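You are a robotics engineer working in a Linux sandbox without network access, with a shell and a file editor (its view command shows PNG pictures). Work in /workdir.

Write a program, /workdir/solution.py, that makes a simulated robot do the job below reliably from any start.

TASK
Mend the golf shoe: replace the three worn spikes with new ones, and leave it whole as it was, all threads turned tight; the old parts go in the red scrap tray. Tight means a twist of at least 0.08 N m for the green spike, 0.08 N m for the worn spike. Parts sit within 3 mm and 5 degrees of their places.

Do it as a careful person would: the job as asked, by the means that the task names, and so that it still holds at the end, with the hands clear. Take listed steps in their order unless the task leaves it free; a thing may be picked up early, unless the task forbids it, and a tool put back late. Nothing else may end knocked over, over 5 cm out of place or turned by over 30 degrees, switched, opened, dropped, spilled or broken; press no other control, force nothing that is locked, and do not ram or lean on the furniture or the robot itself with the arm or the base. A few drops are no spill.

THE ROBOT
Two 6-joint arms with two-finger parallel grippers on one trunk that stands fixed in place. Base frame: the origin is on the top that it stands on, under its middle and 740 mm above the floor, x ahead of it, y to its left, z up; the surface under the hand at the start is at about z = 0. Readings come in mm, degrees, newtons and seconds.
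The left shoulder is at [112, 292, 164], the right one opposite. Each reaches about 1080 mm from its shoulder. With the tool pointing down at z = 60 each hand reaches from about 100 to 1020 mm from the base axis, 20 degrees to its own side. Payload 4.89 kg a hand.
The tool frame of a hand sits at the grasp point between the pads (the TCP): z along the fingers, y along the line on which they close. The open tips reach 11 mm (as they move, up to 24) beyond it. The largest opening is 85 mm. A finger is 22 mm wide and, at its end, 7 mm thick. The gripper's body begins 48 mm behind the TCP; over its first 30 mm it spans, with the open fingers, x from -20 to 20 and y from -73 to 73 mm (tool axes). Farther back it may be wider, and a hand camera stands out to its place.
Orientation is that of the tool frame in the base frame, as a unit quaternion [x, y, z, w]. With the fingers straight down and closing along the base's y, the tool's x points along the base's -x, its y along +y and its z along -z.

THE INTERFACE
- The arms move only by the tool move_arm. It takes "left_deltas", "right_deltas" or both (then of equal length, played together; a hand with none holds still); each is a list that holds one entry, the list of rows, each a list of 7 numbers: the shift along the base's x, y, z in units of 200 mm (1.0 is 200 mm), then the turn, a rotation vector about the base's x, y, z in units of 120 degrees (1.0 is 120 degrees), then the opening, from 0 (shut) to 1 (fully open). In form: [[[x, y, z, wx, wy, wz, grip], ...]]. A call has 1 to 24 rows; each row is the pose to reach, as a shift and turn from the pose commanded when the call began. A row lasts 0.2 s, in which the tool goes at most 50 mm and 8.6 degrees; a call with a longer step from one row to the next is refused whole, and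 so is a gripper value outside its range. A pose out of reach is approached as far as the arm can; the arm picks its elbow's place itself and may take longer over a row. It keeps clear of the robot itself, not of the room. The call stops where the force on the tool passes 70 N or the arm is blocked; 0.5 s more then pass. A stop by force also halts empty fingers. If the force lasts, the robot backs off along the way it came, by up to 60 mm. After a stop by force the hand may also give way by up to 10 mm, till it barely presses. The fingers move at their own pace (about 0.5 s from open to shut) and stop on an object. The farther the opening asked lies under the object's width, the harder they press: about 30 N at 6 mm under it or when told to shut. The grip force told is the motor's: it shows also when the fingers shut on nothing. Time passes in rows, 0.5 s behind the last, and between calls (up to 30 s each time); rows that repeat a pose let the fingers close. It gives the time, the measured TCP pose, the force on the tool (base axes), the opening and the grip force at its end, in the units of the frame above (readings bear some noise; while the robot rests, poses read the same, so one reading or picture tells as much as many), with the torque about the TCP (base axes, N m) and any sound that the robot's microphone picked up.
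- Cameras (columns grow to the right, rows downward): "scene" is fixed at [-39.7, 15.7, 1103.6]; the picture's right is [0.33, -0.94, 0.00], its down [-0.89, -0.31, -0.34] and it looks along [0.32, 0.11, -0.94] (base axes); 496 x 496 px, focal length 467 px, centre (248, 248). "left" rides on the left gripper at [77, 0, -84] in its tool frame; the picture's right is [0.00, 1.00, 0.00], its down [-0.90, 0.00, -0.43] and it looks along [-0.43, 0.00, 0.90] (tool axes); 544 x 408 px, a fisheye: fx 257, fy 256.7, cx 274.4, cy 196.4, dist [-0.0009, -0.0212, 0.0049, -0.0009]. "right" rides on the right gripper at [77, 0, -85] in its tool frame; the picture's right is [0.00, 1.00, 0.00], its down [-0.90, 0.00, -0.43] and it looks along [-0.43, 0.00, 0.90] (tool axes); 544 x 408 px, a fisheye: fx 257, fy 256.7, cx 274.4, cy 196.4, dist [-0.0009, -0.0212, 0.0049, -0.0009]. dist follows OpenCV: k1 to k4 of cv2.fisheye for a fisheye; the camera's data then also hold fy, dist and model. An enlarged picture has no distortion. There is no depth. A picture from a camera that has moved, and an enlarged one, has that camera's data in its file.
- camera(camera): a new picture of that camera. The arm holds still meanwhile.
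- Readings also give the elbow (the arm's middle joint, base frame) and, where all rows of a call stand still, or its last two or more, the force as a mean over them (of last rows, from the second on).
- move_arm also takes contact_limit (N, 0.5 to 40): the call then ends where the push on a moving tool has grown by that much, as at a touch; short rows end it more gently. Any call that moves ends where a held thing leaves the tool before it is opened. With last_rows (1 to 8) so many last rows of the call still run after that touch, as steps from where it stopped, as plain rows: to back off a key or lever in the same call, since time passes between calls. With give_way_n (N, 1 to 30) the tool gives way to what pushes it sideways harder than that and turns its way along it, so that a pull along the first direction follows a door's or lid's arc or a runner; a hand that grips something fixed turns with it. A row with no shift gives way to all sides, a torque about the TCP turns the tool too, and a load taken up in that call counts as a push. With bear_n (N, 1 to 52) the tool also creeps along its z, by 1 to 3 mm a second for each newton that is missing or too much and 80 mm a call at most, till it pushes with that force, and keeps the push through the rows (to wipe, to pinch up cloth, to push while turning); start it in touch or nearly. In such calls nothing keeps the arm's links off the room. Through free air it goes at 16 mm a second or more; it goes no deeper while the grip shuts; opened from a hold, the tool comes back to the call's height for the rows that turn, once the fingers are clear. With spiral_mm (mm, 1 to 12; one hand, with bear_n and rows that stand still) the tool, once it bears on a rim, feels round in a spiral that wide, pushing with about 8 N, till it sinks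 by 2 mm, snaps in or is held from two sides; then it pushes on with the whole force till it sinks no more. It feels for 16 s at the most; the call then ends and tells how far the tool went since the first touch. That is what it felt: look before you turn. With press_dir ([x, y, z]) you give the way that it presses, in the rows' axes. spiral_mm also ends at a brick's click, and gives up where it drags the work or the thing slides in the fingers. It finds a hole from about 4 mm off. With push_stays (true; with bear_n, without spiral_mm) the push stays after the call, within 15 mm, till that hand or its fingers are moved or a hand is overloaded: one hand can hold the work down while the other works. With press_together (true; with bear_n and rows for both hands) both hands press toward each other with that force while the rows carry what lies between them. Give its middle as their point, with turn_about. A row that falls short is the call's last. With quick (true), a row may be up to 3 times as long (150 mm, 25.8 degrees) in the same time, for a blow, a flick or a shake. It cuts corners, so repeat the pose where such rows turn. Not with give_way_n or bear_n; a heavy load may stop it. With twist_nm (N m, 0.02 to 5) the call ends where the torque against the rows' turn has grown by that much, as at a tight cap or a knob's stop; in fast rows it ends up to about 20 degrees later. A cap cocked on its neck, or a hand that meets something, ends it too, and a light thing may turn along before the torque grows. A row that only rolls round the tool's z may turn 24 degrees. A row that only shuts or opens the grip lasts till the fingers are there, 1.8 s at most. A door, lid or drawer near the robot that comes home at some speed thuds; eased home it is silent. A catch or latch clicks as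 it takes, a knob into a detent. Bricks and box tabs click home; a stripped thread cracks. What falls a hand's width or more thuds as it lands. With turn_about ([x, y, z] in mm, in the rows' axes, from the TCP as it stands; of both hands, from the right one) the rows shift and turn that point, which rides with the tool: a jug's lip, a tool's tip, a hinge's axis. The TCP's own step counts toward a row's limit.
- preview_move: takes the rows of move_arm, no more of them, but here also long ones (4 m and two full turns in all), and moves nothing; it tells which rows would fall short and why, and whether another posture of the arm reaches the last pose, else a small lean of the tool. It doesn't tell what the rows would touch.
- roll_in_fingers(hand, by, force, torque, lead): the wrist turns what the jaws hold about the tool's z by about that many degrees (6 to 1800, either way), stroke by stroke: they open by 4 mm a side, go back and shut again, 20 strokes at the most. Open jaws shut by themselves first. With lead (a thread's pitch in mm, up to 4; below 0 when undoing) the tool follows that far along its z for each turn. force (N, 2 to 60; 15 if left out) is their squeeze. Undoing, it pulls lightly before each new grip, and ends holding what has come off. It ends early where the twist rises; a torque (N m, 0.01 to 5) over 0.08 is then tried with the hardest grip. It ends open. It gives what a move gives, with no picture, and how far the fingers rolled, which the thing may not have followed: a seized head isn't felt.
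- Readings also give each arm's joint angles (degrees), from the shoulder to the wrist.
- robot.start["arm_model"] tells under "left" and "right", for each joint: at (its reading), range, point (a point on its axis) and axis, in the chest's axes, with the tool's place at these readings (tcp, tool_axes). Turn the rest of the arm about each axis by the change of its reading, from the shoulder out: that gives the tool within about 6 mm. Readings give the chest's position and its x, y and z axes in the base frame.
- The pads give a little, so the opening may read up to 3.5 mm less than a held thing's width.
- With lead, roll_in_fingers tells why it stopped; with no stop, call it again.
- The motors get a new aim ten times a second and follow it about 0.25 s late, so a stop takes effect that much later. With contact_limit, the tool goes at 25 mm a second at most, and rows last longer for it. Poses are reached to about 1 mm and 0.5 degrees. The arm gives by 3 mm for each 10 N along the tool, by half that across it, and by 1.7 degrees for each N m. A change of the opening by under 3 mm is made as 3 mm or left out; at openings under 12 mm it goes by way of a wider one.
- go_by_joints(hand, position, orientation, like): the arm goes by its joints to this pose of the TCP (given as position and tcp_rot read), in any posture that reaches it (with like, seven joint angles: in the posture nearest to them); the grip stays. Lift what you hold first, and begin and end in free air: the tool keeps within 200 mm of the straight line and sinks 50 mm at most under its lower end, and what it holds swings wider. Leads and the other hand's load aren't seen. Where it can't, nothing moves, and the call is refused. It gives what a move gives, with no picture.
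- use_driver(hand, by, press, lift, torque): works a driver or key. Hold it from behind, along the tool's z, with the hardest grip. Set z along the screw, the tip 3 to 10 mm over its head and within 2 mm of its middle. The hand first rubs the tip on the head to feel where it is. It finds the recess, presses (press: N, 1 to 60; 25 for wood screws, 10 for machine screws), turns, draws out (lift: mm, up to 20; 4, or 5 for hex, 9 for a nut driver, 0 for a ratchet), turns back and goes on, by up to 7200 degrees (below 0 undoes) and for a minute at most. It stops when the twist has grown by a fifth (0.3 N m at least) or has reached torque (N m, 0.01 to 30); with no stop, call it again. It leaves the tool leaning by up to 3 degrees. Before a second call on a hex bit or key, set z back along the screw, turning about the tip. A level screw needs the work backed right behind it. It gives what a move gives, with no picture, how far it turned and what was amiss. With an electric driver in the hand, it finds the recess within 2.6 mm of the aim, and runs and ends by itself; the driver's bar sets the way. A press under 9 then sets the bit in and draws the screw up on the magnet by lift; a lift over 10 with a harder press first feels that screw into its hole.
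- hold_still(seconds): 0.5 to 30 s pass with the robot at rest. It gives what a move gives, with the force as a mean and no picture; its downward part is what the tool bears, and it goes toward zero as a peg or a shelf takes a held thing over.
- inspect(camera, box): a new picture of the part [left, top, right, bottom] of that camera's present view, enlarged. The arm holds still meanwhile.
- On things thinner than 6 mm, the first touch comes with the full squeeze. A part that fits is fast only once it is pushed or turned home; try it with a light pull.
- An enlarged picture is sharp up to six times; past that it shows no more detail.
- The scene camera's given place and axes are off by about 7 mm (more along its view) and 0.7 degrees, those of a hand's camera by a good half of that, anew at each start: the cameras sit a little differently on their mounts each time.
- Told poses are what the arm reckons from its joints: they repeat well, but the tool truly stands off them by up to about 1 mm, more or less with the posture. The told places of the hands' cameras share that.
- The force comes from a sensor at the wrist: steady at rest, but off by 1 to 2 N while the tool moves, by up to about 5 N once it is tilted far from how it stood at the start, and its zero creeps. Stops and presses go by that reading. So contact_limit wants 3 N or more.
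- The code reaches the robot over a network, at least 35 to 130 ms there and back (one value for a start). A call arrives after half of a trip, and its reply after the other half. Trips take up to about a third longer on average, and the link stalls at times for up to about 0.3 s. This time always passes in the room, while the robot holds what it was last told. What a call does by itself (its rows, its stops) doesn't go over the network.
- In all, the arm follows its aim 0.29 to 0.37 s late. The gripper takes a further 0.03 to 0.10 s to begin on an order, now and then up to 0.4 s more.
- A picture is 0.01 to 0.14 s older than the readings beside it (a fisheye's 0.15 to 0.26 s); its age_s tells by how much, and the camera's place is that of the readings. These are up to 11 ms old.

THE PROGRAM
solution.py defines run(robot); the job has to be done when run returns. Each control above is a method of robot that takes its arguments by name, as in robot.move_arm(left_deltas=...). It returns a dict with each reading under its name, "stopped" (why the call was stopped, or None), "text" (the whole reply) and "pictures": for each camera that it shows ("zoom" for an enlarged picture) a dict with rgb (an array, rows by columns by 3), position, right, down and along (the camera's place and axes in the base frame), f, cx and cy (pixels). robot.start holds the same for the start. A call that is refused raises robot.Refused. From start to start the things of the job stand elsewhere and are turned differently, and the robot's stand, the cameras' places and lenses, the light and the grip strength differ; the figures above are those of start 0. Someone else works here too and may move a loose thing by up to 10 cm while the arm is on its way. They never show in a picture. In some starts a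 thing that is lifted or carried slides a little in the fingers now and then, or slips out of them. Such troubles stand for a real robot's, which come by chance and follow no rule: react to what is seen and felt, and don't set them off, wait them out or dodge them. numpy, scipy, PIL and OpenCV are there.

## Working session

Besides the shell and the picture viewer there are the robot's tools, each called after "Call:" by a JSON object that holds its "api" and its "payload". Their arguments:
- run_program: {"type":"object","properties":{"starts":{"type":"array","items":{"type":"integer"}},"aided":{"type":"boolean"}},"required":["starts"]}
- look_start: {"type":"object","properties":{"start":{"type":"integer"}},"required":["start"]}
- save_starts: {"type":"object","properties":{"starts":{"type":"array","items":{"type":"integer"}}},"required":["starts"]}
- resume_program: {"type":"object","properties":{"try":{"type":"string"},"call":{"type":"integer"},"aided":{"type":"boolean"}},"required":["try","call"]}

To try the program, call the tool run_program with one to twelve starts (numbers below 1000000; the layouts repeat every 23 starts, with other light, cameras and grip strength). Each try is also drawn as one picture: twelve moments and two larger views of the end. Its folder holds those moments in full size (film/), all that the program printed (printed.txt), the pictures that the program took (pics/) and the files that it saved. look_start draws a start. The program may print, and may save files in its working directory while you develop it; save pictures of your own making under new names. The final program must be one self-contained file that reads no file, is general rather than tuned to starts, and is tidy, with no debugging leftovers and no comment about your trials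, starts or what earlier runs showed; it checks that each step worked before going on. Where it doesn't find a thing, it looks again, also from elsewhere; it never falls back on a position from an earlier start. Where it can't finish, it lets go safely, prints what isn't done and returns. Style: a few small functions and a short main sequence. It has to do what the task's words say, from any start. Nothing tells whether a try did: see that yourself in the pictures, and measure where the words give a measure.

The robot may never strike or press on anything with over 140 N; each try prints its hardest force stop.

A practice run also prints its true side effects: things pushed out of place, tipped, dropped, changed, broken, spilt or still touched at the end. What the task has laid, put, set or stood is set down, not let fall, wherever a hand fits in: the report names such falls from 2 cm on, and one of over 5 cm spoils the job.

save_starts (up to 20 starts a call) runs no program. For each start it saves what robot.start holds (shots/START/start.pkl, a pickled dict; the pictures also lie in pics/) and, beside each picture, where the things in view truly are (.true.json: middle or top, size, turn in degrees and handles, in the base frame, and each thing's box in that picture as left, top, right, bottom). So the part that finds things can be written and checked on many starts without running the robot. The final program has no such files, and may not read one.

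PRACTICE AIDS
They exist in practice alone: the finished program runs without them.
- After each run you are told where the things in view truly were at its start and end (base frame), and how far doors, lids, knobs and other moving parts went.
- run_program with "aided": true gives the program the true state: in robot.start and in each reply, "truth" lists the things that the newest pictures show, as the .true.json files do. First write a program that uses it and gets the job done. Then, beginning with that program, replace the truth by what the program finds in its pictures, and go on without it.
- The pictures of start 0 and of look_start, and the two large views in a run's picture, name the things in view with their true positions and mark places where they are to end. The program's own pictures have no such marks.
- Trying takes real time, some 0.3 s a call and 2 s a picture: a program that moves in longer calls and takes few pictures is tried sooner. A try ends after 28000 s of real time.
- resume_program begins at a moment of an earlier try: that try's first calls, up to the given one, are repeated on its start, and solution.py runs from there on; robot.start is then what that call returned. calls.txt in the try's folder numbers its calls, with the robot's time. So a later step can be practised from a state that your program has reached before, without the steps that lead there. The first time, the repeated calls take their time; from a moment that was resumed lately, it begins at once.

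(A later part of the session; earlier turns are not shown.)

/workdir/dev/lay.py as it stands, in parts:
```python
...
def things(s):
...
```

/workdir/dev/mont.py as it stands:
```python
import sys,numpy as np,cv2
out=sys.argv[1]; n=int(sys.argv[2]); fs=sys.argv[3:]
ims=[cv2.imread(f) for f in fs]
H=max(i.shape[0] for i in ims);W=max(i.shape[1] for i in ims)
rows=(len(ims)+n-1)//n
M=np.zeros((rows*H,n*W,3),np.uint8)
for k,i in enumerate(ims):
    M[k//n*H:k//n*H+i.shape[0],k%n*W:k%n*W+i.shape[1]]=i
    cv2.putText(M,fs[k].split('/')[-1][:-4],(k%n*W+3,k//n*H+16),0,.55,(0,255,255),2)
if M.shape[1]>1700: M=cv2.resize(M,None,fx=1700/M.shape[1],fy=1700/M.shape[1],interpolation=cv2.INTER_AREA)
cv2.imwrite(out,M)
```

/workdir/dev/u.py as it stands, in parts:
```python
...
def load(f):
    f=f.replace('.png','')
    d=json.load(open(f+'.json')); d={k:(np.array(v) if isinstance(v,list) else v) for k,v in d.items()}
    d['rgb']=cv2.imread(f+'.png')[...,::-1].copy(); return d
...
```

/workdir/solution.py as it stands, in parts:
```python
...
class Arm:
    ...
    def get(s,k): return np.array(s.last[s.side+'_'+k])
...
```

```bash
cd /workdir; mkdir -p src; cat > src/1_geometry.py <<'E'
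"""Mend the golf shoe: worn spikes out and into the scrap tray, new ones in and tight.

Lengths are in mm and angles in degrees, in the base frame unless said otherwise.
One arm works at a time while the other is parked. Every round begins with a look at
the shoe and does the next thing that is missing, so a mishap only costs a round.
"""
from collections import namedtuple
from itertools import permutations, product

import cv2
import numpy as np
from scipy.optimize import least_squares
from scipy.sparse.csgraph import dijkstra
from scipy.spatial.transform import Rotation

X, Y, Z = np.eye(3)

# A spike's frame is in the middle of its disc, with z from the stud to the prongs.
STUD_END = 7.0
PITCH = 4.0
TORQUE = 0.16
# The shoe's frame is on the table under the toe's socket, with y toward the toe.
SOLE = 138.0
SEATED = SOLE + 2.0
SOCKETS = np.array([(0, 0), (31, -50), (-26, -50), (30, -100), (-21, -100), (27, -222), (-13, -222)], float)

OPEN, SHUT = 35.0, 0.0
TIP = 23.3
STANDOFF = 35.0
MIRROR = {"right": 1.0, "left": -1.0}
PARKED = {"right": (-5, -30, 110, 80, 90, 0), "left": (90, -40, 90, 50, 90, 0)}
RAISED = {"right": (30, -5, 85, 80, 90, 0), "left": (0, -40, 90, 50, 90, 0)}
JOINT_RANGE = np.array([(-165, 165), (-90, 105), (14, 160), (-60, 265), (22, 158), (-172, 172)])

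Pose = namedtuple("Pose", "at axes")
Solid = namedtuple("Solid", "at axes half radius")


class Setback(Exception):
    """A step did not work out; the scene has to be looked at again."""


# ---------------------------------------------------------------- geometry

def norm(vectors):
    return np.linalg.norm(vectors, axis=-1)


def unit(vectors):
    return vectors / norm(vectors)[..., None]


def turn(order, angles):
    return Rotation.from_euler(order, angles, degrees=True).as_matrix()


def turn_by(vector):
    return Rotation.from_rotvec(vector, degrees=True).as_matrix()


def turn_between(start, end):
    return Rotation.from_matrix(end @ np.swapaxes(start, -1, -2)).as_rotvec(degrees=True)


def angle(a, b):
    return np.degrees(np.arccos(np.clip(np.sum(unit(a) * unit(b), -1), -1, 1)))


def downward(yaw):
    return turn("z", np.asarray(yaw, float)[..., None]) @ np.diag([-1.0, 1.0, -1.0])


def grid(*values):
    """All combinations of the values, one array for each argument."""
    return np.array(list(product(*values)), float).T


def place(pose, points):
    """Points of a frame (or of many frames) in the frame above."""
    return pose.at[..., None, :] + np.asarray(points, float) @ np.swapaxes(pose.axes, -1, -2)


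def backed(pose, distance):
    return Pose(pose.at - distance * pose.axes[..., 2], pose.axes)


def tool_for(spike, held):
    """The tool pose that brings a spike, held at `held` in the tool frame, to `spike`."""
    axes = spike.axes @ np.swapaxes(held.axes, -1, -2)
    return Pose(spike.at - (axes @ held.at[..., None])[..., 0], axes)


def block(at, half, radius=0.0, axes=np.eye(3)):
    """A box whose outline in x and y is widened by the radius."""
    return Solid(np.array(at, float), axes, np.array(half, float), radius)


def rod(start, end, radius):
    start, end = np.array(start, float), np.array(end, float)
    axes = Rotation.align_vectors(end - start, Z)[0].as_matrix()
    return block((start + end) / 2, (0, 0, norm(end - start) / 2 + radius), radius, axes)


def distance_to(solids, points):
    nearest = np.full(np.shape(points)[:-1], np.inf)
    for solid in solids:
        x, y, z = np.moveaxis(np.abs((points - solid.at) @ solid.axes) - solid.half, -1, 0)
        nearest = np.minimum(nearest, corner_distance(corner_distance(x, y) - solid.radius, z))
    return nearest


def corner_distance(a, b):
    return np.sqrt(np.maximum(a, 0) ** 2 + np.maximum(b, 0) ** 2) + np.minimum(np.maximum(a, b), 0)


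def cone(start, start_radius, end, end_radius):
    ring = turn("z", np.arange(0, 360, 15.0)[:, None]) @ X
    return np.vstack([start + start_radius * ring, end + end_radius * ring])


SPIKE = np.array([cone(-2 * Z, 12, 2 * Z, 12), cone(-STUD_END * Z, 4, 0 * Z, 4)]
                 + [cone((8.8, 0, 2), 2.9, (10.3, 0, 8), 1.1) @ turn("z", a) for a in range(0, 360, 60)])
TABLE = [block((0, 0, -50), (2000, 2000, 50))]
WALLS = [block((720, 0, 0), (100, 2000, 2000)), block((0, -610, 0), (2000, 100, 2000))]
TRUNK = ([block((0, 0, 50), (0, 0, 50), 55), block((-18, 0, 105), (103, 38, 25)), rod((-10, 0, 105), (-112, 0, 900), 32)]
         + [block((60, y, top / 2), (0, 0, top / 2), r) for y in (-420, 420) for top, r in ((60, 82), (245, 72))])
SHAPES = {
    "unseen": [block((400, 0, 0), (330, 800, 280))],
    "shoe": [block((0, -17, 108), (0, 0, 30), 50), block((3, -65, 100), (0, 15, 38), 54),
             block((7, -155, 69), (0, 63, 69), 45), block((0, -178, 4), (53, 80, 4))],
    "tray": [block((0, y, 12), (76, 5, 14)) for y in (-51, 51)] + [block((x, 0, 12), (5, 56, 14)) for x in (-71, 71)],
    "holder": [block((0, 0, 9), (80, 35, 9), 1)],
    "leaflet": [block((-22, 0, 132), (8, 218, 158), axes=turn("y", 30)), block((20, 0, 70), (85, 218, 70))],
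}


# ---------------------------------------------------------------- the arm's shape

FINGERS = np.array([(x, s * y, z) for s in (-1, 1) for x, y, z in
                    [*product((-11, 11), (12, 25), (TIP, 18, 12, 6, 0, -7, -14)), *product((-4, 4), (12, 25), (TIP,)),
                     *product((-7, 7), (31,), (16, 8, 0, -8))]])
HAND_BALLS = np.array([(x, s * y, z, r) for s in (-1, 1) for x, y, z, r in
                       [(0, 28, -22, 17), (0, 40, -28, 17), (0, 46, -48, 20), (0, 54, -72, 20), (0, 22, -45, 22),
                        (0, 20, -75, 25), (-48, 9, -93, 12), (-48, 9, -114, 12)]]
                      + [(0, 0, -125, 43), (0, 0, -160, 41), (0, 0, -200, 43), (80, 0, -100, 26), (50, 0, -115, 12)], float)
LINK_RADII = (65, 55, 62, 45, 50, 50)
LINK_BALLS = [(link, part) for link, count in enumerate((1, 8, 2, 8, 2, 2)) for part in np.arange(1, count + 1) / count]


def arm_plane(side, heading):
    """The arm's base, and the level directions along and across its plane."""
    y = MIRROR[side] * Y
    cos, sin = np.cos(heading), np.sin(heading)
    return 60 * X - 420 * y + 163.9 * Z, cos * X + sin * y, cos * y - sin * X


def forward(side, joints):
    """The ends of the links and the tool's pose at these joint angles."""
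    heading, lift, elbow, wrist, lean, roll = np.moveaxis(np.radians(joints), -1, 0)[..., None]
    base, out, across = arm_plane(side, heading)
    upper, fore, up, ahead = (np.sin(a) * out + np.cos(a) * Z for a in
                              (lift, lift + elbow, lift + elbow - wrist, lift + elbow - wrist + np.pi / 2))
    links = [0 * out, 138 * across, 425 * upper, -131 * across, 392 * fore, 127 * across, 100 * ahead]
    ends = base + np.cumsum(np.stack(links, -2), -2)
    z = np.cos(lean) * across - np.sin(lean) * up
    x = np.sin(roll) * (np.sin(lean) * across + np.cos(lean) * up) - np.cos(roll) * ahead
    return ends, Pose(ends[..., -1, :] + 242 * z, np.stack([x, np.cross(z, x), z], -1))


def inverse(side, pose):
    """Joint angles for tool poses, elbow up; NaN where there are none."""
    x, z = pose.axes[..., 0], pose.axes[..., 2]
    centre = pose.at - 242 * z - arm_plane(side, 0.0)[0]
    reach = norm(centre[..., :2])
    with np.errstate(invalid="ignore"):
        heading = np.arctan2(MIRROR[side] * centre[..., 1], centre[..., 0]) - np.arcsin(134 / reach)
        _, out, across = arm_plane(side, heading[..., None])
        lean = np.arccos(np.sum(z * across, -1))
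        pitch = np.arctan2(-np.sum(z * out, -1), -z[..., 2])
        ahead = np.cos(pitch)[..., None] * out - np.sin(pitch)[..., None] * Z
        centre = centre - 100 * ahead
        far, high = np.sum(centre * out, -1), centre[..., 2]
        elbow = np.arccos((far ** 2 + high ** 2 - 425 ** 2 - 392 ** 2) / (2 * 425 * 392))
        lift = np.arctan2(far, high) - np.arctan2(392 * np.sin(elbow), 425 + 392 * np.cos(elbow))
        roll = np.arctan2(np.sum(x * across, -1), -np.sum(x * ahead, -1) * np.sin(lean))
    joints = np.degrees(np.stack([heading, lift, elbow, lift + elbow - pitch, lean, roll], -1))
    fits = (reach > 190) & np.all((joints > JOINT_RANGE[:, 0]) & (joints < JOINT_RANGE[:, 1]), -1)
    return np.where(fits[..., None], joints, np.nan)


def arm_solids(side, joints):
    ends, tool = forward(side, joints)
    hand = block(backed(tool, 70).at, (0, 0, 105), 115, tool.axes)
    return [rod(a, b, r + 12) for a, b, r in zip(ends, [*ends[1:], hand.at], (*LINK_RADII, 45))] + [hand]


def clearance(side, joints, solids):
    """Free space around the fingers and around the rest of the arm, for many postures."""
    ends, tool = forward(side, joints)
    links = np.stack([ends[:, i] + part * (ends[:, i + 1] - ends[:, i]) for i, part in LINK_BALLS], 1)
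    balls = np.concatenate([links, place(tool, HAND_BALLS[:, :3])], 1)
    radii = np.array([LINK_RADII[i] for i, _ in LINK_BALLS] + list(HAND_BALLS[:, 3]))
    body = (distance_to(solids, balls) - radii)[:, 2:].min(1)
    for link, first in ((0, len(LINK_BALLS) - 3), (1, len(LINK_BALLS) - 3), (3, len(LINK_BALLS))):
        offsets, line = balls[:, first:] - ends[:, link, None], (ends[:, link + 1] - ends[:, link])[:, None]
        part = np.clip(np.sum(offsets * line, -1) / np.sum(line * line, -1), 0, 1)
        body = np.minimum(body, (norm(offsets - part[..., None] * line) - radii[first:]).min(1) - LINK_RADII[link] - 5)
    return distance_to(solids, place(tool, FINGERS)).min(1), body


def between(start, end):
    """Postures from one to another, in steps that each fit into a row."""
    change = np.abs(np.subtract(end, start))
    pitch = abs(np.dot(np.subtract(end, start), (0, 1, 1, -1, 0, 0)))
    rows = max((change[[0, 4, 5]].sum() + pitch) / 8, np.dot(change, (16, 16, 10, 5, 4, 0)) / 70)
    return np.linspace(start, end, int(rows) + 3)[1:]


def find_route(side, start, goal, solids):
    """Postures to pass on a free way to the goal, or None."""
    least = min(3.0, np.min(clearance(side, np.array([start, goal]), solids)) - 0.5)

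    def cost(a, b):
        postures = between(a, b)
        room = np.minimum(*clearance(side, postures, solids))
        if room.min() < least or not np.allclose(inverse(side, forward(side, postures)[1]), postures, atol=1):
            return np.inf
        return 3 + len(postures) + np.sum(np.maximum(20 - room, 0) ** 2) / 5

    if cost(start, goal) < len(between(start, goal)) + 6:
        return [start, goal]
    stops = [start, goal, np.array(RAISED[side], float)]
    for end, (back, height) in product((start, goal), ((0, 230), (0, 330), (70, 0), (150, 0), (150, 260))):
        at, axes = backed(forward(side, end)[1], back)
        stops.append(inverse(side, Pose(np.maximum(at, (-np.inf, -np.inf, height)), axes)))
    stops = [stop for stop in stops if np.isfinite(stop).all()]
    costs = [[cost(a, b) if i < j else np.inf for j, b in enumerate(stops)] for i, a in enumerate(stops)]
    following = dijkstra(np.array(costs), directed=False, indices=1, return_predecessors=True)[1]
    order = [0]
    while following[order[-1]] >= 0:
        order.append(following[order[-1]])
    return [stops[i] for i in order] if order[-1] == 1 else None


E
cat > src/2_pictures.py <<'E'
# ---------------------------------------------------------------- pictures

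class View:
    """A picture with its camera; `mount` shifts and turns the camera from where it is told to be."""

    def __init__(self, picture, mount=np.zeros(6), told=None):
        self.picture, self.rgb = picture, picture["rgb"]
        told = told or Pose(np.array(picture["position"]), np.array([picture[k] for k in ("right", "down", "along")]).T)
        self.at, self.axes = told.at + told.axes @ mount[:3], told.axes @ turn_by(mount[3:])
        self.focal = np.array([picture["f"], picture.get("fy", picture["f"])])
        self.centre = np.array([picture["cx"], picture["cy"]]) - 0.5
        self.fisheye = np.r_[picture["dist"][::-1], 1] if picture.get("model") == "fisheye" else None

    def pixels(self, points):
        local = (points - self.at) @ self.axes
        if self.fisheye is None:
            return self.centre + self.focal * local[..., :2] / np.maximum(local[..., 2:], 1e-3)
        aside = norm(local[..., :2])[..., None] + 1e-9
        off = np.arctan2(aside, local[..., 2:])
        return self.centre + self.focal * local[..., :2] / aside * off * np.polyval(self.fisheye, np.minimum(off, 1.5) ** 2)

    def rays(self, pixels):
        flat = (pixels - self.centre) / self.focal
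        off = bent = norm(flat)[..., None] + 1e-9
        depth = np.ones_like(bent)
        if self.fisheye is not None:
            for _ in range(6):
                off = bent / np.polyval(self.fisheye, off ** 2)
            depth = bent / np.tan(off)
        return unit(np.concatenate([flat, depth], -1) @ self.axes.T)

    def on_level(self, pixels, height):
        rays = self.rays(pixels)
        return self.at + rays * (height - self.at[2]) / np.minimum(rays[..., 2:], -1e-3)

    def usable(self):
        """Where the picture shows the room rather than the hand or the lens's rim."""
        rows, columns = np.indices(self.rgb.shape[:2])
        if self.fisheye is None:
            return rows >= 0
        x, y = np.abs(columns - self.centre[0]) / self.focal[0], (rows - self.centre[1]) / self.focal[1]
        return (np.hypot(x, y) < 1.0) & (y < 0.08 + 0.6 * np.maximum(x - 0.3, 0))

    def sample(self, image, points):
        """The image's values at a two-dimensional array of points; NaN where they aren't seen."""
        image = np.where(self.usable(), image, np.nan).astype(np.float32)
        return cv2.remap(image, self.pixels(points).astype(np.float32), None, cv2.INTER_LINEAR, borderValue=np.nan)


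def channels(rgb):
    return np.moveaxis(cv2.GaussianBlur(rgb.astype(np.float32), (0, 0), 0.7), -1, 0)


def is_green(rgb):
    red, green, blue = channels(rgb)
    return (2 * green - red - blue > 0.2 * (red + green + blue) + 4) & (green > red) & (blue < 0.7 * green)


def redness(rgb):
    red, green, _ = channels(rgb)
    return np.log((red + 8) / (green + 8))


def paleness(rgb):
    return np.log(channels(rgb)[2] + 8)


def outlines(mask):
    found = cv2.findContours(mask.astype(np.uint8), cv2.RETR_EXTERNAL, cv2.CHAIN_APPROX_NONE)[0]
    return [outline[:, 0].astype(np.float32) for outline in found if len(outline) >= 10]


def middle(outline):
    return np.array(cv2.minEnclosingCircle(outline)[0])


def socket_places(shoe):
    return place(shoe, np.c_[SOCKETS, np.full(len(SOCKETS), SOLE)])


def find_shoe(view):
    """The shoe's pose from the green spikes that fit its pattern of sockets, or None."""
    seen = []
    for outline in outlines(is_green(view.rgb) & view.usable()):
        centre, radius = cv2.minEnclosingCircle(view.on_level(outline, SEATED + 1.5)[:, :2].astype(np.float32))
        if 9 < radius < 18:
            seen.append(complex(*centre))
    seen, pattern = np.array(seen), SOCKETS @ (1, 1j)
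    best, shoe = 3.0, None
    for (a, b), (c, d) in product(permutations(seen, 2), permutations(pattern, 2)):
        if abs(d - c) < 150 or abs(abs(b - a) / abs(d - c) - 1) > 0.06:
            continue
        misses = np.abs((a + (pattern - c) * (b - a) / (d - c))[:, None] - seen)
        match = misses.min(1) < 5
        score = np.sum(1 - misses.min(1)[match] / 10)
        if score > best:
            ours, theirs = pattern[match], seen[misses.argmin(1)[match]]
            yaw = np.angle(np.vdot(ours - ours.mean(), theirs - theirs.mean()))
            at = theirs.mean() - ours.mean() * np.exp(1j * yaw)
            best, shoe = score, Pose(np.array([at.real, at.imag, 0]), turn("z", np.degrees(yaw)))
    return shoe


E
cat > src/4_robot.py <<'E'
# ---------------------------------------------------------------- the robot in its cell

class Cell:
    """The robot, which of its arms is at work, and what is known of the things around it."""

    def __init__(self, robot):
        self.robot, self.readings = robot, robot.start
        self.side, self.grip = "left", OPEN
        self.things = {"unseen": Pose(np.zeros(3), np.eye(3))}
        self.loose = {"green": [], "worn": []}
        self.mounts, self.tight = {}, set()

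    def read(self, name, side=None):
        return np.array(self.readings[f"{side or self.side}_{name}"], float)

    def tool(self):
        return Pose(self.read("position"), Rotation.from_quat(self.read("tcp_rot")).as_matrix())

    def joints(self, side=None):
        return np.delete(self.read("joint angles", side), 2)

    def holding(self):
        return self.grip == SHUT and self.read("finger_gap") > 3

    def shapes(self, *names):
        return [Solid(place(pose, [solid.at])[0], pose.axes @ solid.axes, solid.half, solid.radius)
                for name, pose in self.things.items() if name in names for solid in SHAPES[name]]

    def obstacles(self, side, but=None):
        """All that an arm has to stay off, but for a spike at the given place."""
        other = "left" if side == "right" else "right"
        spikes = self.loose["green"] + self.loose["worn"]
        if "shoe" in self.things:
            spikes = spikes + list(socket_places(self.things["shoe"]))
        return (TABLE + WALLS + TRUNK + self.shapes(*SHAPES)
                + arm_solids(other, self.joints(other) if side == self.side else np.array(PARKED[other]))
                + [block(at, (0, 0, 11), 14) for at in spikes if but is None or norm(at - but) > 15])

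    def send(self, poses, **options):
        """Run one call through the poses; returns why it was stopped, if it was."""
        here, held = self.tool(), self.holding()
        rows = np.c_[(poses.at - here.at) / 200, turn_between(here.axes, poses.axes) / 120,
                     np.full(len(poses.at), self.grip / 85)]
        self.readings = self.robot.move_arm(**{f"{self.side}_deltas": [rows.tolist()]}, **options)
        if held and not self.holding():
            raise Setback("the spike slipped out of the fingers")
        return self.readings["stopped"]

    def slide(self, goal, step=12.0, rest=0, **options):
        """Go a short way in a straight line, then stand for `rest` rows."""
        here = self.tool()
        shift, twist = goal.at - here.at, turn_between(here.axes, goal.axes)
        count = int(min(max(norm(shift) / step, norm(twist) / 5) + 1, 24 - rest))
        parts = np.minimum(np.arange(1, count + rest + 1) / count, 1)[:, None]
        return self.send(Pose(here.at + parts * shift, turn_by(parts * twist) @ here.axes), **options)

    def settle(self, goal):
        for _ in range(3):
            self.slide(goal, rest=2)
            if norm(self.tool().at - goal.at) < 0.35:
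                break

    def set_grip(self, opening):
        self.grip, self.readings = opening, {**self.readings, f"{self.side}_finger_gap": 0}
        self.slide(self.tool(), rest=3)

    def allows(self, postures):
        """Whether the robot agrees that the arm gets through these postures."""
        here = self.tool()
        poses = forward(self.side, postures[np.unique(np.linspace(len(postures) - 1, 0, 24).astype(int))])[1]
        rows = np.c_[(poses.at - here.at) / 200, turn_between(here.axes, poses.axes) / 120,
                     np.full(len(poses.at), self.grip / 85)]
        return "fall short" not in self.robot.preview_move(**{f"{self.side}_deltas": [rows.tolist()]})["text"]

    def travel(self, goal, then=(), but=None):
        """Go to a posture from which the postures `then` are in reach; False if there is no way."""
        stops = find_route(self.side, self.joints(), np.array(goal, float), self.obstacles(self.side, but))
        legs = [between(a, b) for a, b in zip(stops, stops[1:])] if stops else []
        if not legs or not self.allows(np.vstack([*legs, *then])):
            return False
        legs[-1] = np.vstack([legs[-1], goal, goal])
        for leg in legs:
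            for postures in np.array_split(leg, len(leg) // 21 + 1):
                poses = forward(self.side, postures)[1]
                if self.send(poses) or norm(self.tool().at - poses.at[-1]) > 10:
                    raise Setback(f"the arm was held up ({self.readings['stopped']})")
        return True

    def use(self, side):
        """Park the arm at work, if the other one is wanted."""
        if side != self.side:
            if not self.travel(PARKED[self.side]):
                raise Setback(f"no way to park the {self.side} arm")
            self.side = side

    def lens(self, tool):
        """Where the hand's camera is told to be at a tool pose (or at many)."""
        start = self.robot.start
        first, axes = View(start["pictures"][self.side]), Rotation.from_quat(start[f"{self.side}_tcp_rot"]).as_matrix()
        offset = (first.at - start[f"{self.side}_position"]) @ axes
        return Pose(tool.at + tool.axes @ offset, tool.axes @ axes.T @ first.axes)

    def mount(self):
        return self.mounts.get(self.side, np.zeros(6))

    def look(self):
        return View(self.robot.camera(camera=self.side)["pictures"][self.side], self.mount())

    def zoom(self, point, half=45):
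        whole = View(self.robot.start["pictures"][self.side], self.mount(), self.lens(self.tool()))
        centre = np.clip(whole.pixels(point), half, np.array(whole.rgb.shape[1::-1]) - half).astype(int)
        box = np.r_[centre - half, centre + half].tolist()
        return View(self.robot.inspect(camera=self.side, box=box)["pictures"]["zoom"], self.mount())


E
cat > dev/e5.py <<'E'
import pickle,time
LOOKOUTS=[(330,230,340,0),(300,300,340,90),(240,20,340,0)]
def run(robot):
    np.set_printoptions(precision=1,suppress=True)
    c=Cell(robot); c.use('right'); D={'start':robot.start,'wide':[],'cal':[],'truth':[]}
    def shot():
        r=robot.camera(camera='right'); D['wide'].append(r['pictures']['right']); D['truth']+=r['truth']; return View(r['pictures']['right'])
    for x,y,z,yaw in LOOKOUTS:
        ok=c.travel(inverse('right',Pose(np.array([x,y,z],float),downward(yaw))))
        v=shot(); s=find_shoe(v)
        if s: shoe=s
        print(ok,s and s.at,end=' ')
    c.things={'shoe':shoe,'unseen':Pose(np.array([350.,0,0]),np.eye(3))}
    P=socket_places(shoe)[1]
    for off,yaw in [((0,0,60),-30),((0,0,60),90),((0,0,60),180),((40,85,75),90),((40,-85,75),90),((0,0,200),90)]:
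        R=downward(yaw); ok=c.travel(inverse('right',Pose(P-R@off,R)))
        print(ok,end=' ')
        if ok: D['cal'].append(c.zoom(P).picture)
    D['P']=P
    pickle.dump(D,open('d.pkl','wb'))
E
cat src/1* src/2* src/4* dev/e5.py > solution.py
```

```text
(no output)
```

Call:
{"api": "run_program", "payload": {"starts": [7], "aided": true}}

```text
start 7: the program crashed; ended at 0 s after 0 calls; force stops 0; side effects: none; picture: runs/009_start7/film.png
truly, at the start (base frame, mm): green spike middle [255.0, -6.0, 141.0], turned -90.0 degrees; green spike middle [231.0, 363.0, 8.0], turned 157.0 degrees; green spike middle [416.0, 331.0, 8.0], turned -24.0 degrees; green spike middle [207.0, 116.0, 141.0], turned -90.0 degrees; green spike middle [259.0, 166.0, 141.0], turned -90.0 degrees; green spike middle [300.0, 290.0, 11.0], turned 136.0 degrees; green spike middle [228.0, 216.0, 141.0], turned -90.0 degrees; worn spike middle [215.0, -6.0, 141.0], turned -90.0 degrees; worn spike middle [258.0, 116.0, 141.0], turned -90.0 degrees; worn spike middle [202.0, 166.0, 141.0], turned -90.0 degrees; red scrap tray top [310.0, -170.0, 4.0], turned -90.0 degrees; leaflet middle [569.0, 429.0, 133.0], turned -92.0 degrees; spike holder middle [355.0, 364.0, 9.0], turned -109.0 degrees
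truly, at the end (base frame, mm): green spike middle [255.0, -6.0, 141.0], turned -90.0 degrees; green spike middle [231.0, 363.0, 8.0], turned 157.0 degrees; green spike middle [416.0, 331.0, 8.0], turned -24.0 degrees; green spike middle [207.0, 116.0, 141.0], turned -90.0 degrees; green spike middle [259.0, 166.0, 141.0], turned -90.0 degrees; green spike middle [300.0, 290.0, 11.0], turned 136.0 degrees; green spike middle [228.0, 216.0, 141.0], turned -90.0 degrees; worn spike middle [215.0, -6.0, 141.0], turned -90.0 degrees; worn spike middle [258.0, 116.0, 141.0], turned -90.0 degrees; worn spike middle [202.0, 166.0, 141.0], turned -90.0 degrees; red scrap tray top [310.0, -170.0, 4.0], turned -90.0 degrees; leaflet middle [569.0, 429.0, 133.0], turned -92.0 degrees; spike holder middle [355.0, 364.0, 9.0], turned -109.0 degrees
Traceback (most recent call last):
  File "solution.py", line 467, in run
    c=Cell(robot); c.use('right'); D={'start':robot.start,'wide':[],'cal':[],'truth':[]}
                   ~~~~~^^^^^^^^^
  File "solution.py", line 440, in use
    raise Setback(f"no way to park the {self.side} arm")
<run_path>.Setback: no way to park the left arm
```

```bash
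cd /workdir; python3 - <<'E'
s=open('src/1_geometry.py').read()
s=s.replace('''    "unseen": [block((400, 0, 0), (330, 800, 280))],''','''    "unseen": [block((550, 400, 0), (220, 500, 280)), block((200, 0, 0), (120, 200, 140))],''')
open('src/1_geometry.py','w').write(s)
s=open('dev/e5.py').read()
s=s.replace("c.things={'shoe':shoe,'unseen':Pose(np.array([350.,0,0]),np.eye(3))}","c.things={'shoe':shoe}")
open('dev/e5.py','w').write(s)
E
cat src/1* src/2* src/4* > /tmp/c.py; cat >> /tmp/c.py <<'E'
import pickle,time
np.set_printoptions(precision=0,suppress=True)
class R: pass
for s in range(26):
    r=R(); r.start=pickle.load(open(f'shots/{s}/start.pkl','rb')); c=Cell(r); t=time.time()
    st=find_route('left',c.joints(),np.array(PARKED['left'],float),c.obstacles('left'))
    print(s,len(st),[np.min(clearance('left',between(a,b),c.obstacles('left'))).round().item() for a,b in zip(st,st[1:])],round(time.time()-t,1),end=' | ')
E
python3 /tmp/c.py; cat src/1* src/2* src/4* dev/e5.py > solution.py
```

```text
0 3 [16.0, 16.0] 0.1 | 1 3 [16.0, 16.0] 0.1 | Traceback (most recent call last):
  File "/tmp/c.py", line 469, in <module>
    print(s,len(st),[np.min(clearance('left',between(a,b),c.obstacles('left'))).round().item() for a,b in zip(st,st[1:])],round(time.time()-t,1),end=' | ')
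            ~~~^^^^
TypeError: object of type 'NoneType' has no len()
```

```bash
cd /workdir; python3 - <<'E'
s=open('src/1_geometry.py').read()
a=s.index('TRUNK = ('); b=s.index('SHAPES = {')
s=s[:a]+'''MAST = [block((0, 0, 50), (0, 0, 50), 55), block((-18, 0, 105), (103, 38, 25)), rod((-10, 0, 105), (-112, 0, 900), 32)]
'''+s[b:]
s=s.replace('''LINK_RADII = (65, 55, 62, 45, 50, 50)
LINK_BALLS = [(link, part) for link, count in enumerate((1, 8, 2, 8, 2, 2)) for part in np.arange(1, count + 1) / count]''',
'''LINK_RADII = (63, 65, 55, 62, 45, 50, 50)
LINK_BALLS = [(link, (i + 1) / count) for link, count in enumerate((0, 1, 8, 2, 8, 2, 2)) for i in range(count)]''')
s=s.replace("return 60 * X - 420 * y + 163.9 * Z, cos","return 60 * X - 420 * y, cos")
s=s.replace("links = [0 * out, 138 * across,","links = [0 * out, 0 * out + 164 * Z, 138 * across,")
s=s.replace("centre = pose.at - 242 * z - arm_plane(side, 0.0)[0]","centre = pose.at - 242 * z - 164 * Z - arm_plane(side, 0.0)[0]")
s=s.replace("(distance_to(solids, balls) - radii)[:, 2:].min(1)","(distance_to(solids, balls) - radii).min(1)")
s=s.replace("    for link, first in ((0, len(LINK_BALLS) - 3), (1, len(LINK_BALLS) - 3), (3, len(LINK_BALLS))):","    wrist, hand = len(LINK_BALLS) - 3, len(LINK_BALLS)\n    for link, first in ((0, wrist), (1, wrist), (2, wrist), (4, hand)):")
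s=s.replace('''    return [rod(a, b, r + 12) for a, b, r in zip(ends, [*ends[1:], hand.at], (*LINK_RADII, 45))] + [hand]''','''    foot = block(ends[0], (0, 0, 50), 82)
    return [rod(a, b, r + 10) for a, b, r in zip(ends, [*ends[1:], hand.at], (*LINK_RADII, 45))] + [hand, foot]''')
open('src/1_geometry.py','w').write(s)
E
sed -i 's/TRUNK/MAST/' src/4_robot.py
cat src/1* src/2* src/4* > /tmp/c.py; cat >> /tmp/c.py <<'E'
import pickle,time
np.set_printoptions(precision=0,suppress=True)
class R: pass
for s in range(26):
    r=R(); r.start=pickle.load(open(f'shots/{s}/start.pkl','rb')); c=Cell(r); t=time.time()
    st=find_route('left',c.joints(),np.array(PARKED['left'],float),c.obstacles('left'))
    if not st:
        print(s,c.joints(),clearance('left',between(c.joints(),RAISED['left']),c.obstacles('left')),clearance('left',between(RAISED['left'],PARKED['left']),c.obstacles('left'))); continue
    print(s,len(st),[np.min(clearance('left',between(a,b),c.obstacles('left'))).round().item() for a,b in zip(st,st[1:])],round(time.time()-t,1),end=' | ')
E
python3 /tmp/c.py; cat src/1* src/2* src/4* dev/e5.py > solution.py
```

```text
0 3 [30.0, 21.0] 0.1 | 1 3 [31.0, 39.0] 0.1 | 2 [-22. -20. 107.  87.  90. -22.] (array([ 52.,  65.,  77.,  88., 100., 111., 121., 131., 141., 151., 163.,
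       176., 190., 205., 220., 236.]), array([29., 28., 27., 26., 25., 24., 24., 23., 22., 22., 21., 21., 21.,
       22., 22., 23.])) (array([241., 246., 252., 258., 250., 239., 229., 220., 211., 203., 198.,
       194., 192., 192., 194., 198., 204., 211., 219., 229., 240., 250.]), array([26., 30., 36., 43., 51., 59., 68., 74., 74., 74., 74., 74., 74.,
       74., 74., 74., 74., 74., 74., 74., 74., 74.]))
3 3 [32.0, 36.0] 0.1 | 4 3 [40.0, 21.0] 0.1 | 5 3 [1.0, 6.0] 0.1 | 6 3 [24.0, 21.0] 0.1 | 7 [-26. -27.  99.  72.  90. -26.] (array([126., 133., 140., 147., 154., 161., 169., 178., 189., 199., 211.,
       223., 236.]), array([32., 30., 29., 27., 26., 24., 23., 23., 22., 21., 21., 22., 23.])) (array([241., 246., 252., 258., 250., 239., 229., 220., 211., 203., 198.,
       194., 192., 192., 194., 198., 204., 211., 219., 229., 240., 250.]), array([26., 30., 36., 43., 51., 59., 68., 74., 74., 74., 74., 74., 74.,
       74., 74., 74., 74., 74., 74., 74., 74., 74.]))
8 5 [-10.0, 6.0, -10.0, -3.0] 0.1 | 9 3 [39.0, 21.0] 0.1 | 10 [ -2. -39. 105.  66.  90.  -2.] (array([144., 163., 181., 186., 192., 199.]), array([22., 22., 22., 22., 23., 23.])) (array([200., 202., 206., 212., 218., 226., 229., 220., 211., 203., 198.,
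       194., 192., 192., 194., 198., 204., 211., 219., 229., 240., 250.]), array([26., 30., 36., 43., 51., 59., 68., 74., 74., 74., 74., 74., 74.,
       74., 74., 74., 74., 74., 74., 74., 74., 74.]))
11 3 [22.0, 21.0] 0.1 | 12 3 [26.0, 21.0] 0.1 | 13 3 [26.0, 42.0] 0.1 | 14 3 [22.0, 21.0] 0.1 | 15 3 [22.0, 21.0] 0.1 | 16 3 [56.0, 60.0] 0.1 | 17 [ -4. -43. 114.  71.  90.  -4.] (array([108., 126., 144., 162., 181., 199., 218., 236.]), array([21., 22., 22., 22., 22., 22., 22., 23.])) (array([241., 246., 252., 258., 250., 239., 229., 220., 211., 203., 198.,
       194., 192., 192., 194., 198., 204., 211., 219., 229., 240., 250.]), array([26., 30., 36., 43., 51., 59., 68., 74., 74., 74., 74., 74., 74.,
       74., 74., 74., 74., 74., 74., 74., 74., 74.]))
18 3 [23.0, 21.0] 0.1 | 19 3 [29.0, 21.0] 0.1 | 20 3 [28.0, 21.0] 0.1 | 21 3 [43.0, 21.0] 0.1 | 22 3 [31.0, 21.0] 0.1 | 23 [-26. -18. 104.  86.  90. -26.] (array([ 62.,  73.,  84.,  94., 105., 114., 124., 133., 142., 150., 159.,
       170., 181., 194., 207., 221., 236.]), array([32., 31., 30., 28., 27., 26., 25., 24., 23., 23., 22., 22., 21.,
       21., 22., 22., 23.])) (array([241., 246., 252., 258., 250., 239., 229., 220., 211., 203., 198.,
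       194., 192., 192., 194., 198., 204., 211., 219., 229., 240., 250.]), array([26., 30., 36., 43., 51., 59., 68., 74., 74., 74., 74., 74., 74.,
       74., 74., 74., 74., 74., 74., 74., 74., 74.]))
24 3 [31.0, 34.0] 0.1 | 25 3 [45.0, 21.0] 0.1 | 
```

```bash
cd /workdir; sed -i 's/(90, -40, 90, 50, 90, 0)/(90, -35, 88, 53, 90, 0)/; s/(0, -40, 90, 50, 90, 0)/(0, -30, 88, 58, 90, 0)/; s/reach > 190/reach > 180/; s/block((720, 0, 0)/block((735, 0, 0)/' src/1_geometry.py
tail -10 /tmp/c.py > /tmp/d.py; cat src/1* src/2* src/4* /tmp/d.py > /tmp/c.py; python3 /tmp/c.py; cat src/1* src/2* src/4* dev/e5.py > solution.py
```

```text
0 2 [21.0] 0.0 | 1 2 [39.0] 0.0 | 2 2 [21.0] 0.0 | 3 2 [36.0] 0.0 | 4 2 [21.0] 0.0 | 5 2 [20.0] 0.0 | 6 2 [21.0] 0.0 | 7 2 [21.0] 0.0 | 8 3 [19.0, 26.0] 0.2 | 9 2 [21.0] 0.0 | 10 2 [23.0] 0.0 | 11 2 [21.0] 0.0 | 12 2 [21.0] 0.0 | 13 2 [42.0] 0.0 | 14 2 [21.0] 0.0 | 15 2 [21.0] 0.0 | 16 2 [52.0] 0.0 | 17 2 [22.0] 0.0 | 18 2 [21.0] 0.0 | 19 2 [21.0] 0.0 | 20 2 [21.0] 0.0 | 21 2 [17.0] 0.0 | 22 2 [21.0] 0.0 | 23 2 [21.0] 0.0 | 24 2 [35.0] 0.0 | 25 2 [21.0] 0.0 | 
```

Call:
{"api": "run_program", "payload": {"starts": [7], "aided": true}}

```text
start 7: the program crashed; ended at 8 s after 3 calls; force stops 0; side effects: none; picture: runs/010_start7/film.png
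truly, at the start (base frame, mm): green spike middle [255.0, -6.0, 141.0], turned -90.0 degrees; green spike middle [231.0, 363.0, 8.0], turned 157.0 degrees; green spike middle [416.0, 331.0, 8.0], turned -24.0 degrees; green spike middle [207.0, 116.0, 141.0], turned -90.0 degrees; green spike middle [259.0, 166.0, 141.0], turned -90.0 degrees; green spike middle [300.0, 290.0, 11.0], turned 136.0 degrees; green spike middle [228.0, 216.0, 141.0], turned -90.0 degrees; worn spike middle [215.0, -6.0, 141.0], turned -90.0 degrees; worn spike middle [258.0, 116.0, 141.0], turned -90.0 degrees; worn spike middle [202.0, 166.0, 141.0], turned -90.0 degrees; red scrap tray top [310.0, -170.0, 4.0], turned -90.0 degrees; leaflet middle [569.0, 429.0, 133.0], turned -92.0 degrees; spike holder middle [355.0, 364.0, 9.0], turned -109.0 degrees
truly, at the end (base frame, mm): green spike middle [255.0, -6.0, 141.0], turned -90.0 degrees; green spike middle [231.0, 363.0, 8.0], turned 157.0 degrees; green spike middle [416.0, 331.0, 8.0], turned -24.0 degrees; green spike middle [207.0, 116.0, 141.0], turned -90.0 degrees; green spike middle [259.0, 166.0, 141.0], turned -90.0 degrees; green spike middle [300.0, 290.0, 11.0], turned 136.0 degrees; green spike middle [228.0, 216.0, 141.0], turned -90.0 degrees; worn spike middle [215.0, -6.0, 141.0], turned -90.0 degrees; worn spike middle [258.0, 116.0, 141.0], turned -90.0 degrees; worn spike middle [202.0, 166.0, 141.0], turned -90.0 degrees; red scrap tray top [310.0, -170.0, 4.0], turned -90.0 degrees
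Traceback (most recent call last):
  File "solution.py", line 472, in run
    ok=c.travel(inverse('right',Pose(np.array([x,y,z],float),downward(yaw))))
  File "solution.py", line 425, in travel
    stops = find_route(self.side, self.joints(), np.array(goal, float), self.obstacles(self.side, but))
  File "solution.py", line 222, in find_route
    least = min(3.0, np.min(clearance(side, np.array([start, goal]), solids)) - 0.5)
                                            ~~~~~~~~^^^^^^^^^^^^^^^
ValueError: setting an array element with a sequence. The requested array has an inhomogeneous shape after 1 dimensions. The detected shape was (2,) + inhomogeneous part.
```

```bash
cd /workdir; d=$(ls -d runs/* | tail -1); python3 dev/mont.py dev/a.png 5 $(ls $d/pics/*.png | tail -n +4)
```

```text
Traceback (most recent call last):
  File "/workdir/dev/mont.py", line 4, in <module>
    H=max(i.shape[0] for i in ims);W=max(i.shape[1] for i in ims)
ValueError: max() iterable argument is empty
```

View /workdir/dev/a.png

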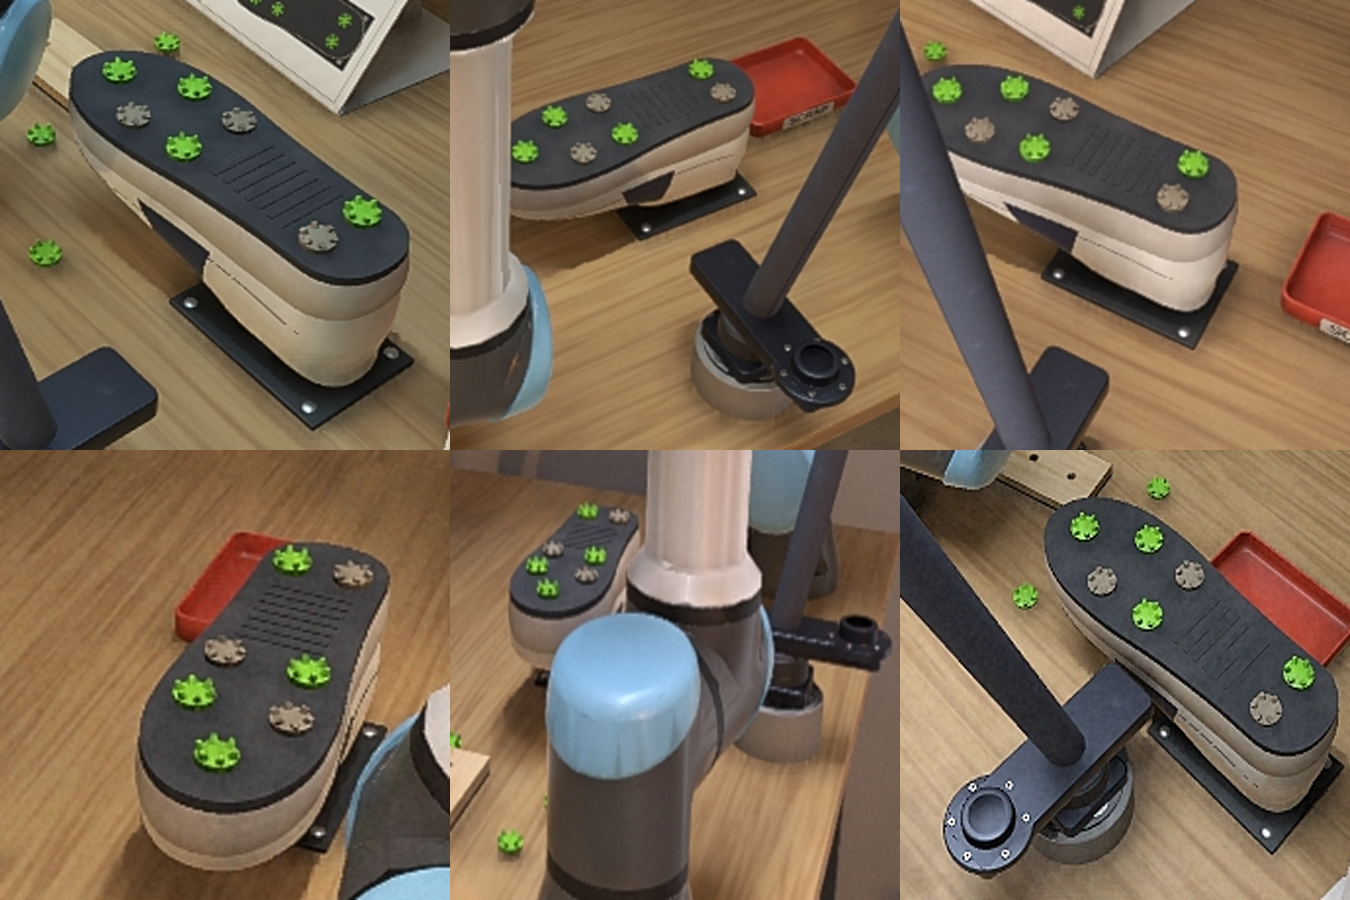

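```bash
cd /workdir; python3 - <<'E'
import re
for f in ['src/1_geometry.py','src/2_pictures.py']:
    s=open(f).read()
    s=s.replace('''def turn(order, angles):
    return Rotation.from_euler(order, angles, degrees=True).as_matrix()


def turn_by(vector):
    return Rotation.from_rotvec(vector, degrees=True).as_matrix()
''','''def turn_by(vector):
    return Rotation.from_rotvec(vector, degrees=True).as_matrix()


def turn(axis, angles):
    return turn_by(np.multiply.outer(angles, axis))
''')
    s=s.replace('turn("z", np.asarray(yaw, float)[..., None])','turn(Z, yaw)').replace('turn("z", np.arange(0, 360, 15.0)[:, None])','turn(Z, np.arange(0, 360, 15))')
    s=s.replace('turn("z"','turn(Z').replace('turn("y"','turn(Y')
    open(f,'w').write(s)
s=open('dev/e5.py').read()
s=s.replace("    D['P']=P\n","""    D['P']=P; D['obj']=[]
    G={tuple(t['centre']):t for t in D['truth'] if t['name']=='green spike' and t['centre'][2]<50}
    for t in sorted(G.values(),key=lambda t:-t['tilt'])[:2]:
        P=np.array(t['centre']); vs=[]
        for off,yaw in [((-30,120,210),90),((-30,-100,210),90)]:
            R=downward(yaw); p=P-R@off; p[0]=np.clip(p[0],190,380); p[1]=min(p[1],250); q=inverse('right',Pose(p,R))
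            if np.isfinite(q).all() and c.travel(q): vs.append(c.zoom(P).picture); shot()
        D['obj'].append((t,vs))
""")
open('dev/e5.py','w').write(s)
E
cat src/1* src/2* src/4* dev/e5.py > solution.py; python3 -c "
exec(open('solution.py').read())
for x,y,z,yaw in LOOKOUTS: print(inverse('right',Pose(np.array([x,y,z],float),downward(yaw))))
import json
d=json.load(open('runs/003_start0/pics/003_right.json')); d['rgb']=cv2.imread('runs/003_start0/pics/003_right.png')[...,::-1]
print(find_shoe(View(d)))"
```

```text
[56.46765191 28.29023663 55.29991269 83.59014931 90.         56.46765191]
[ 61.39556865  38.47244847  38.96466186  77.43711033  90.
 -28.60443135]
[51.37906564 -4.83789837 95.63975111 90.80185273 90.         51.37906564]
None
```

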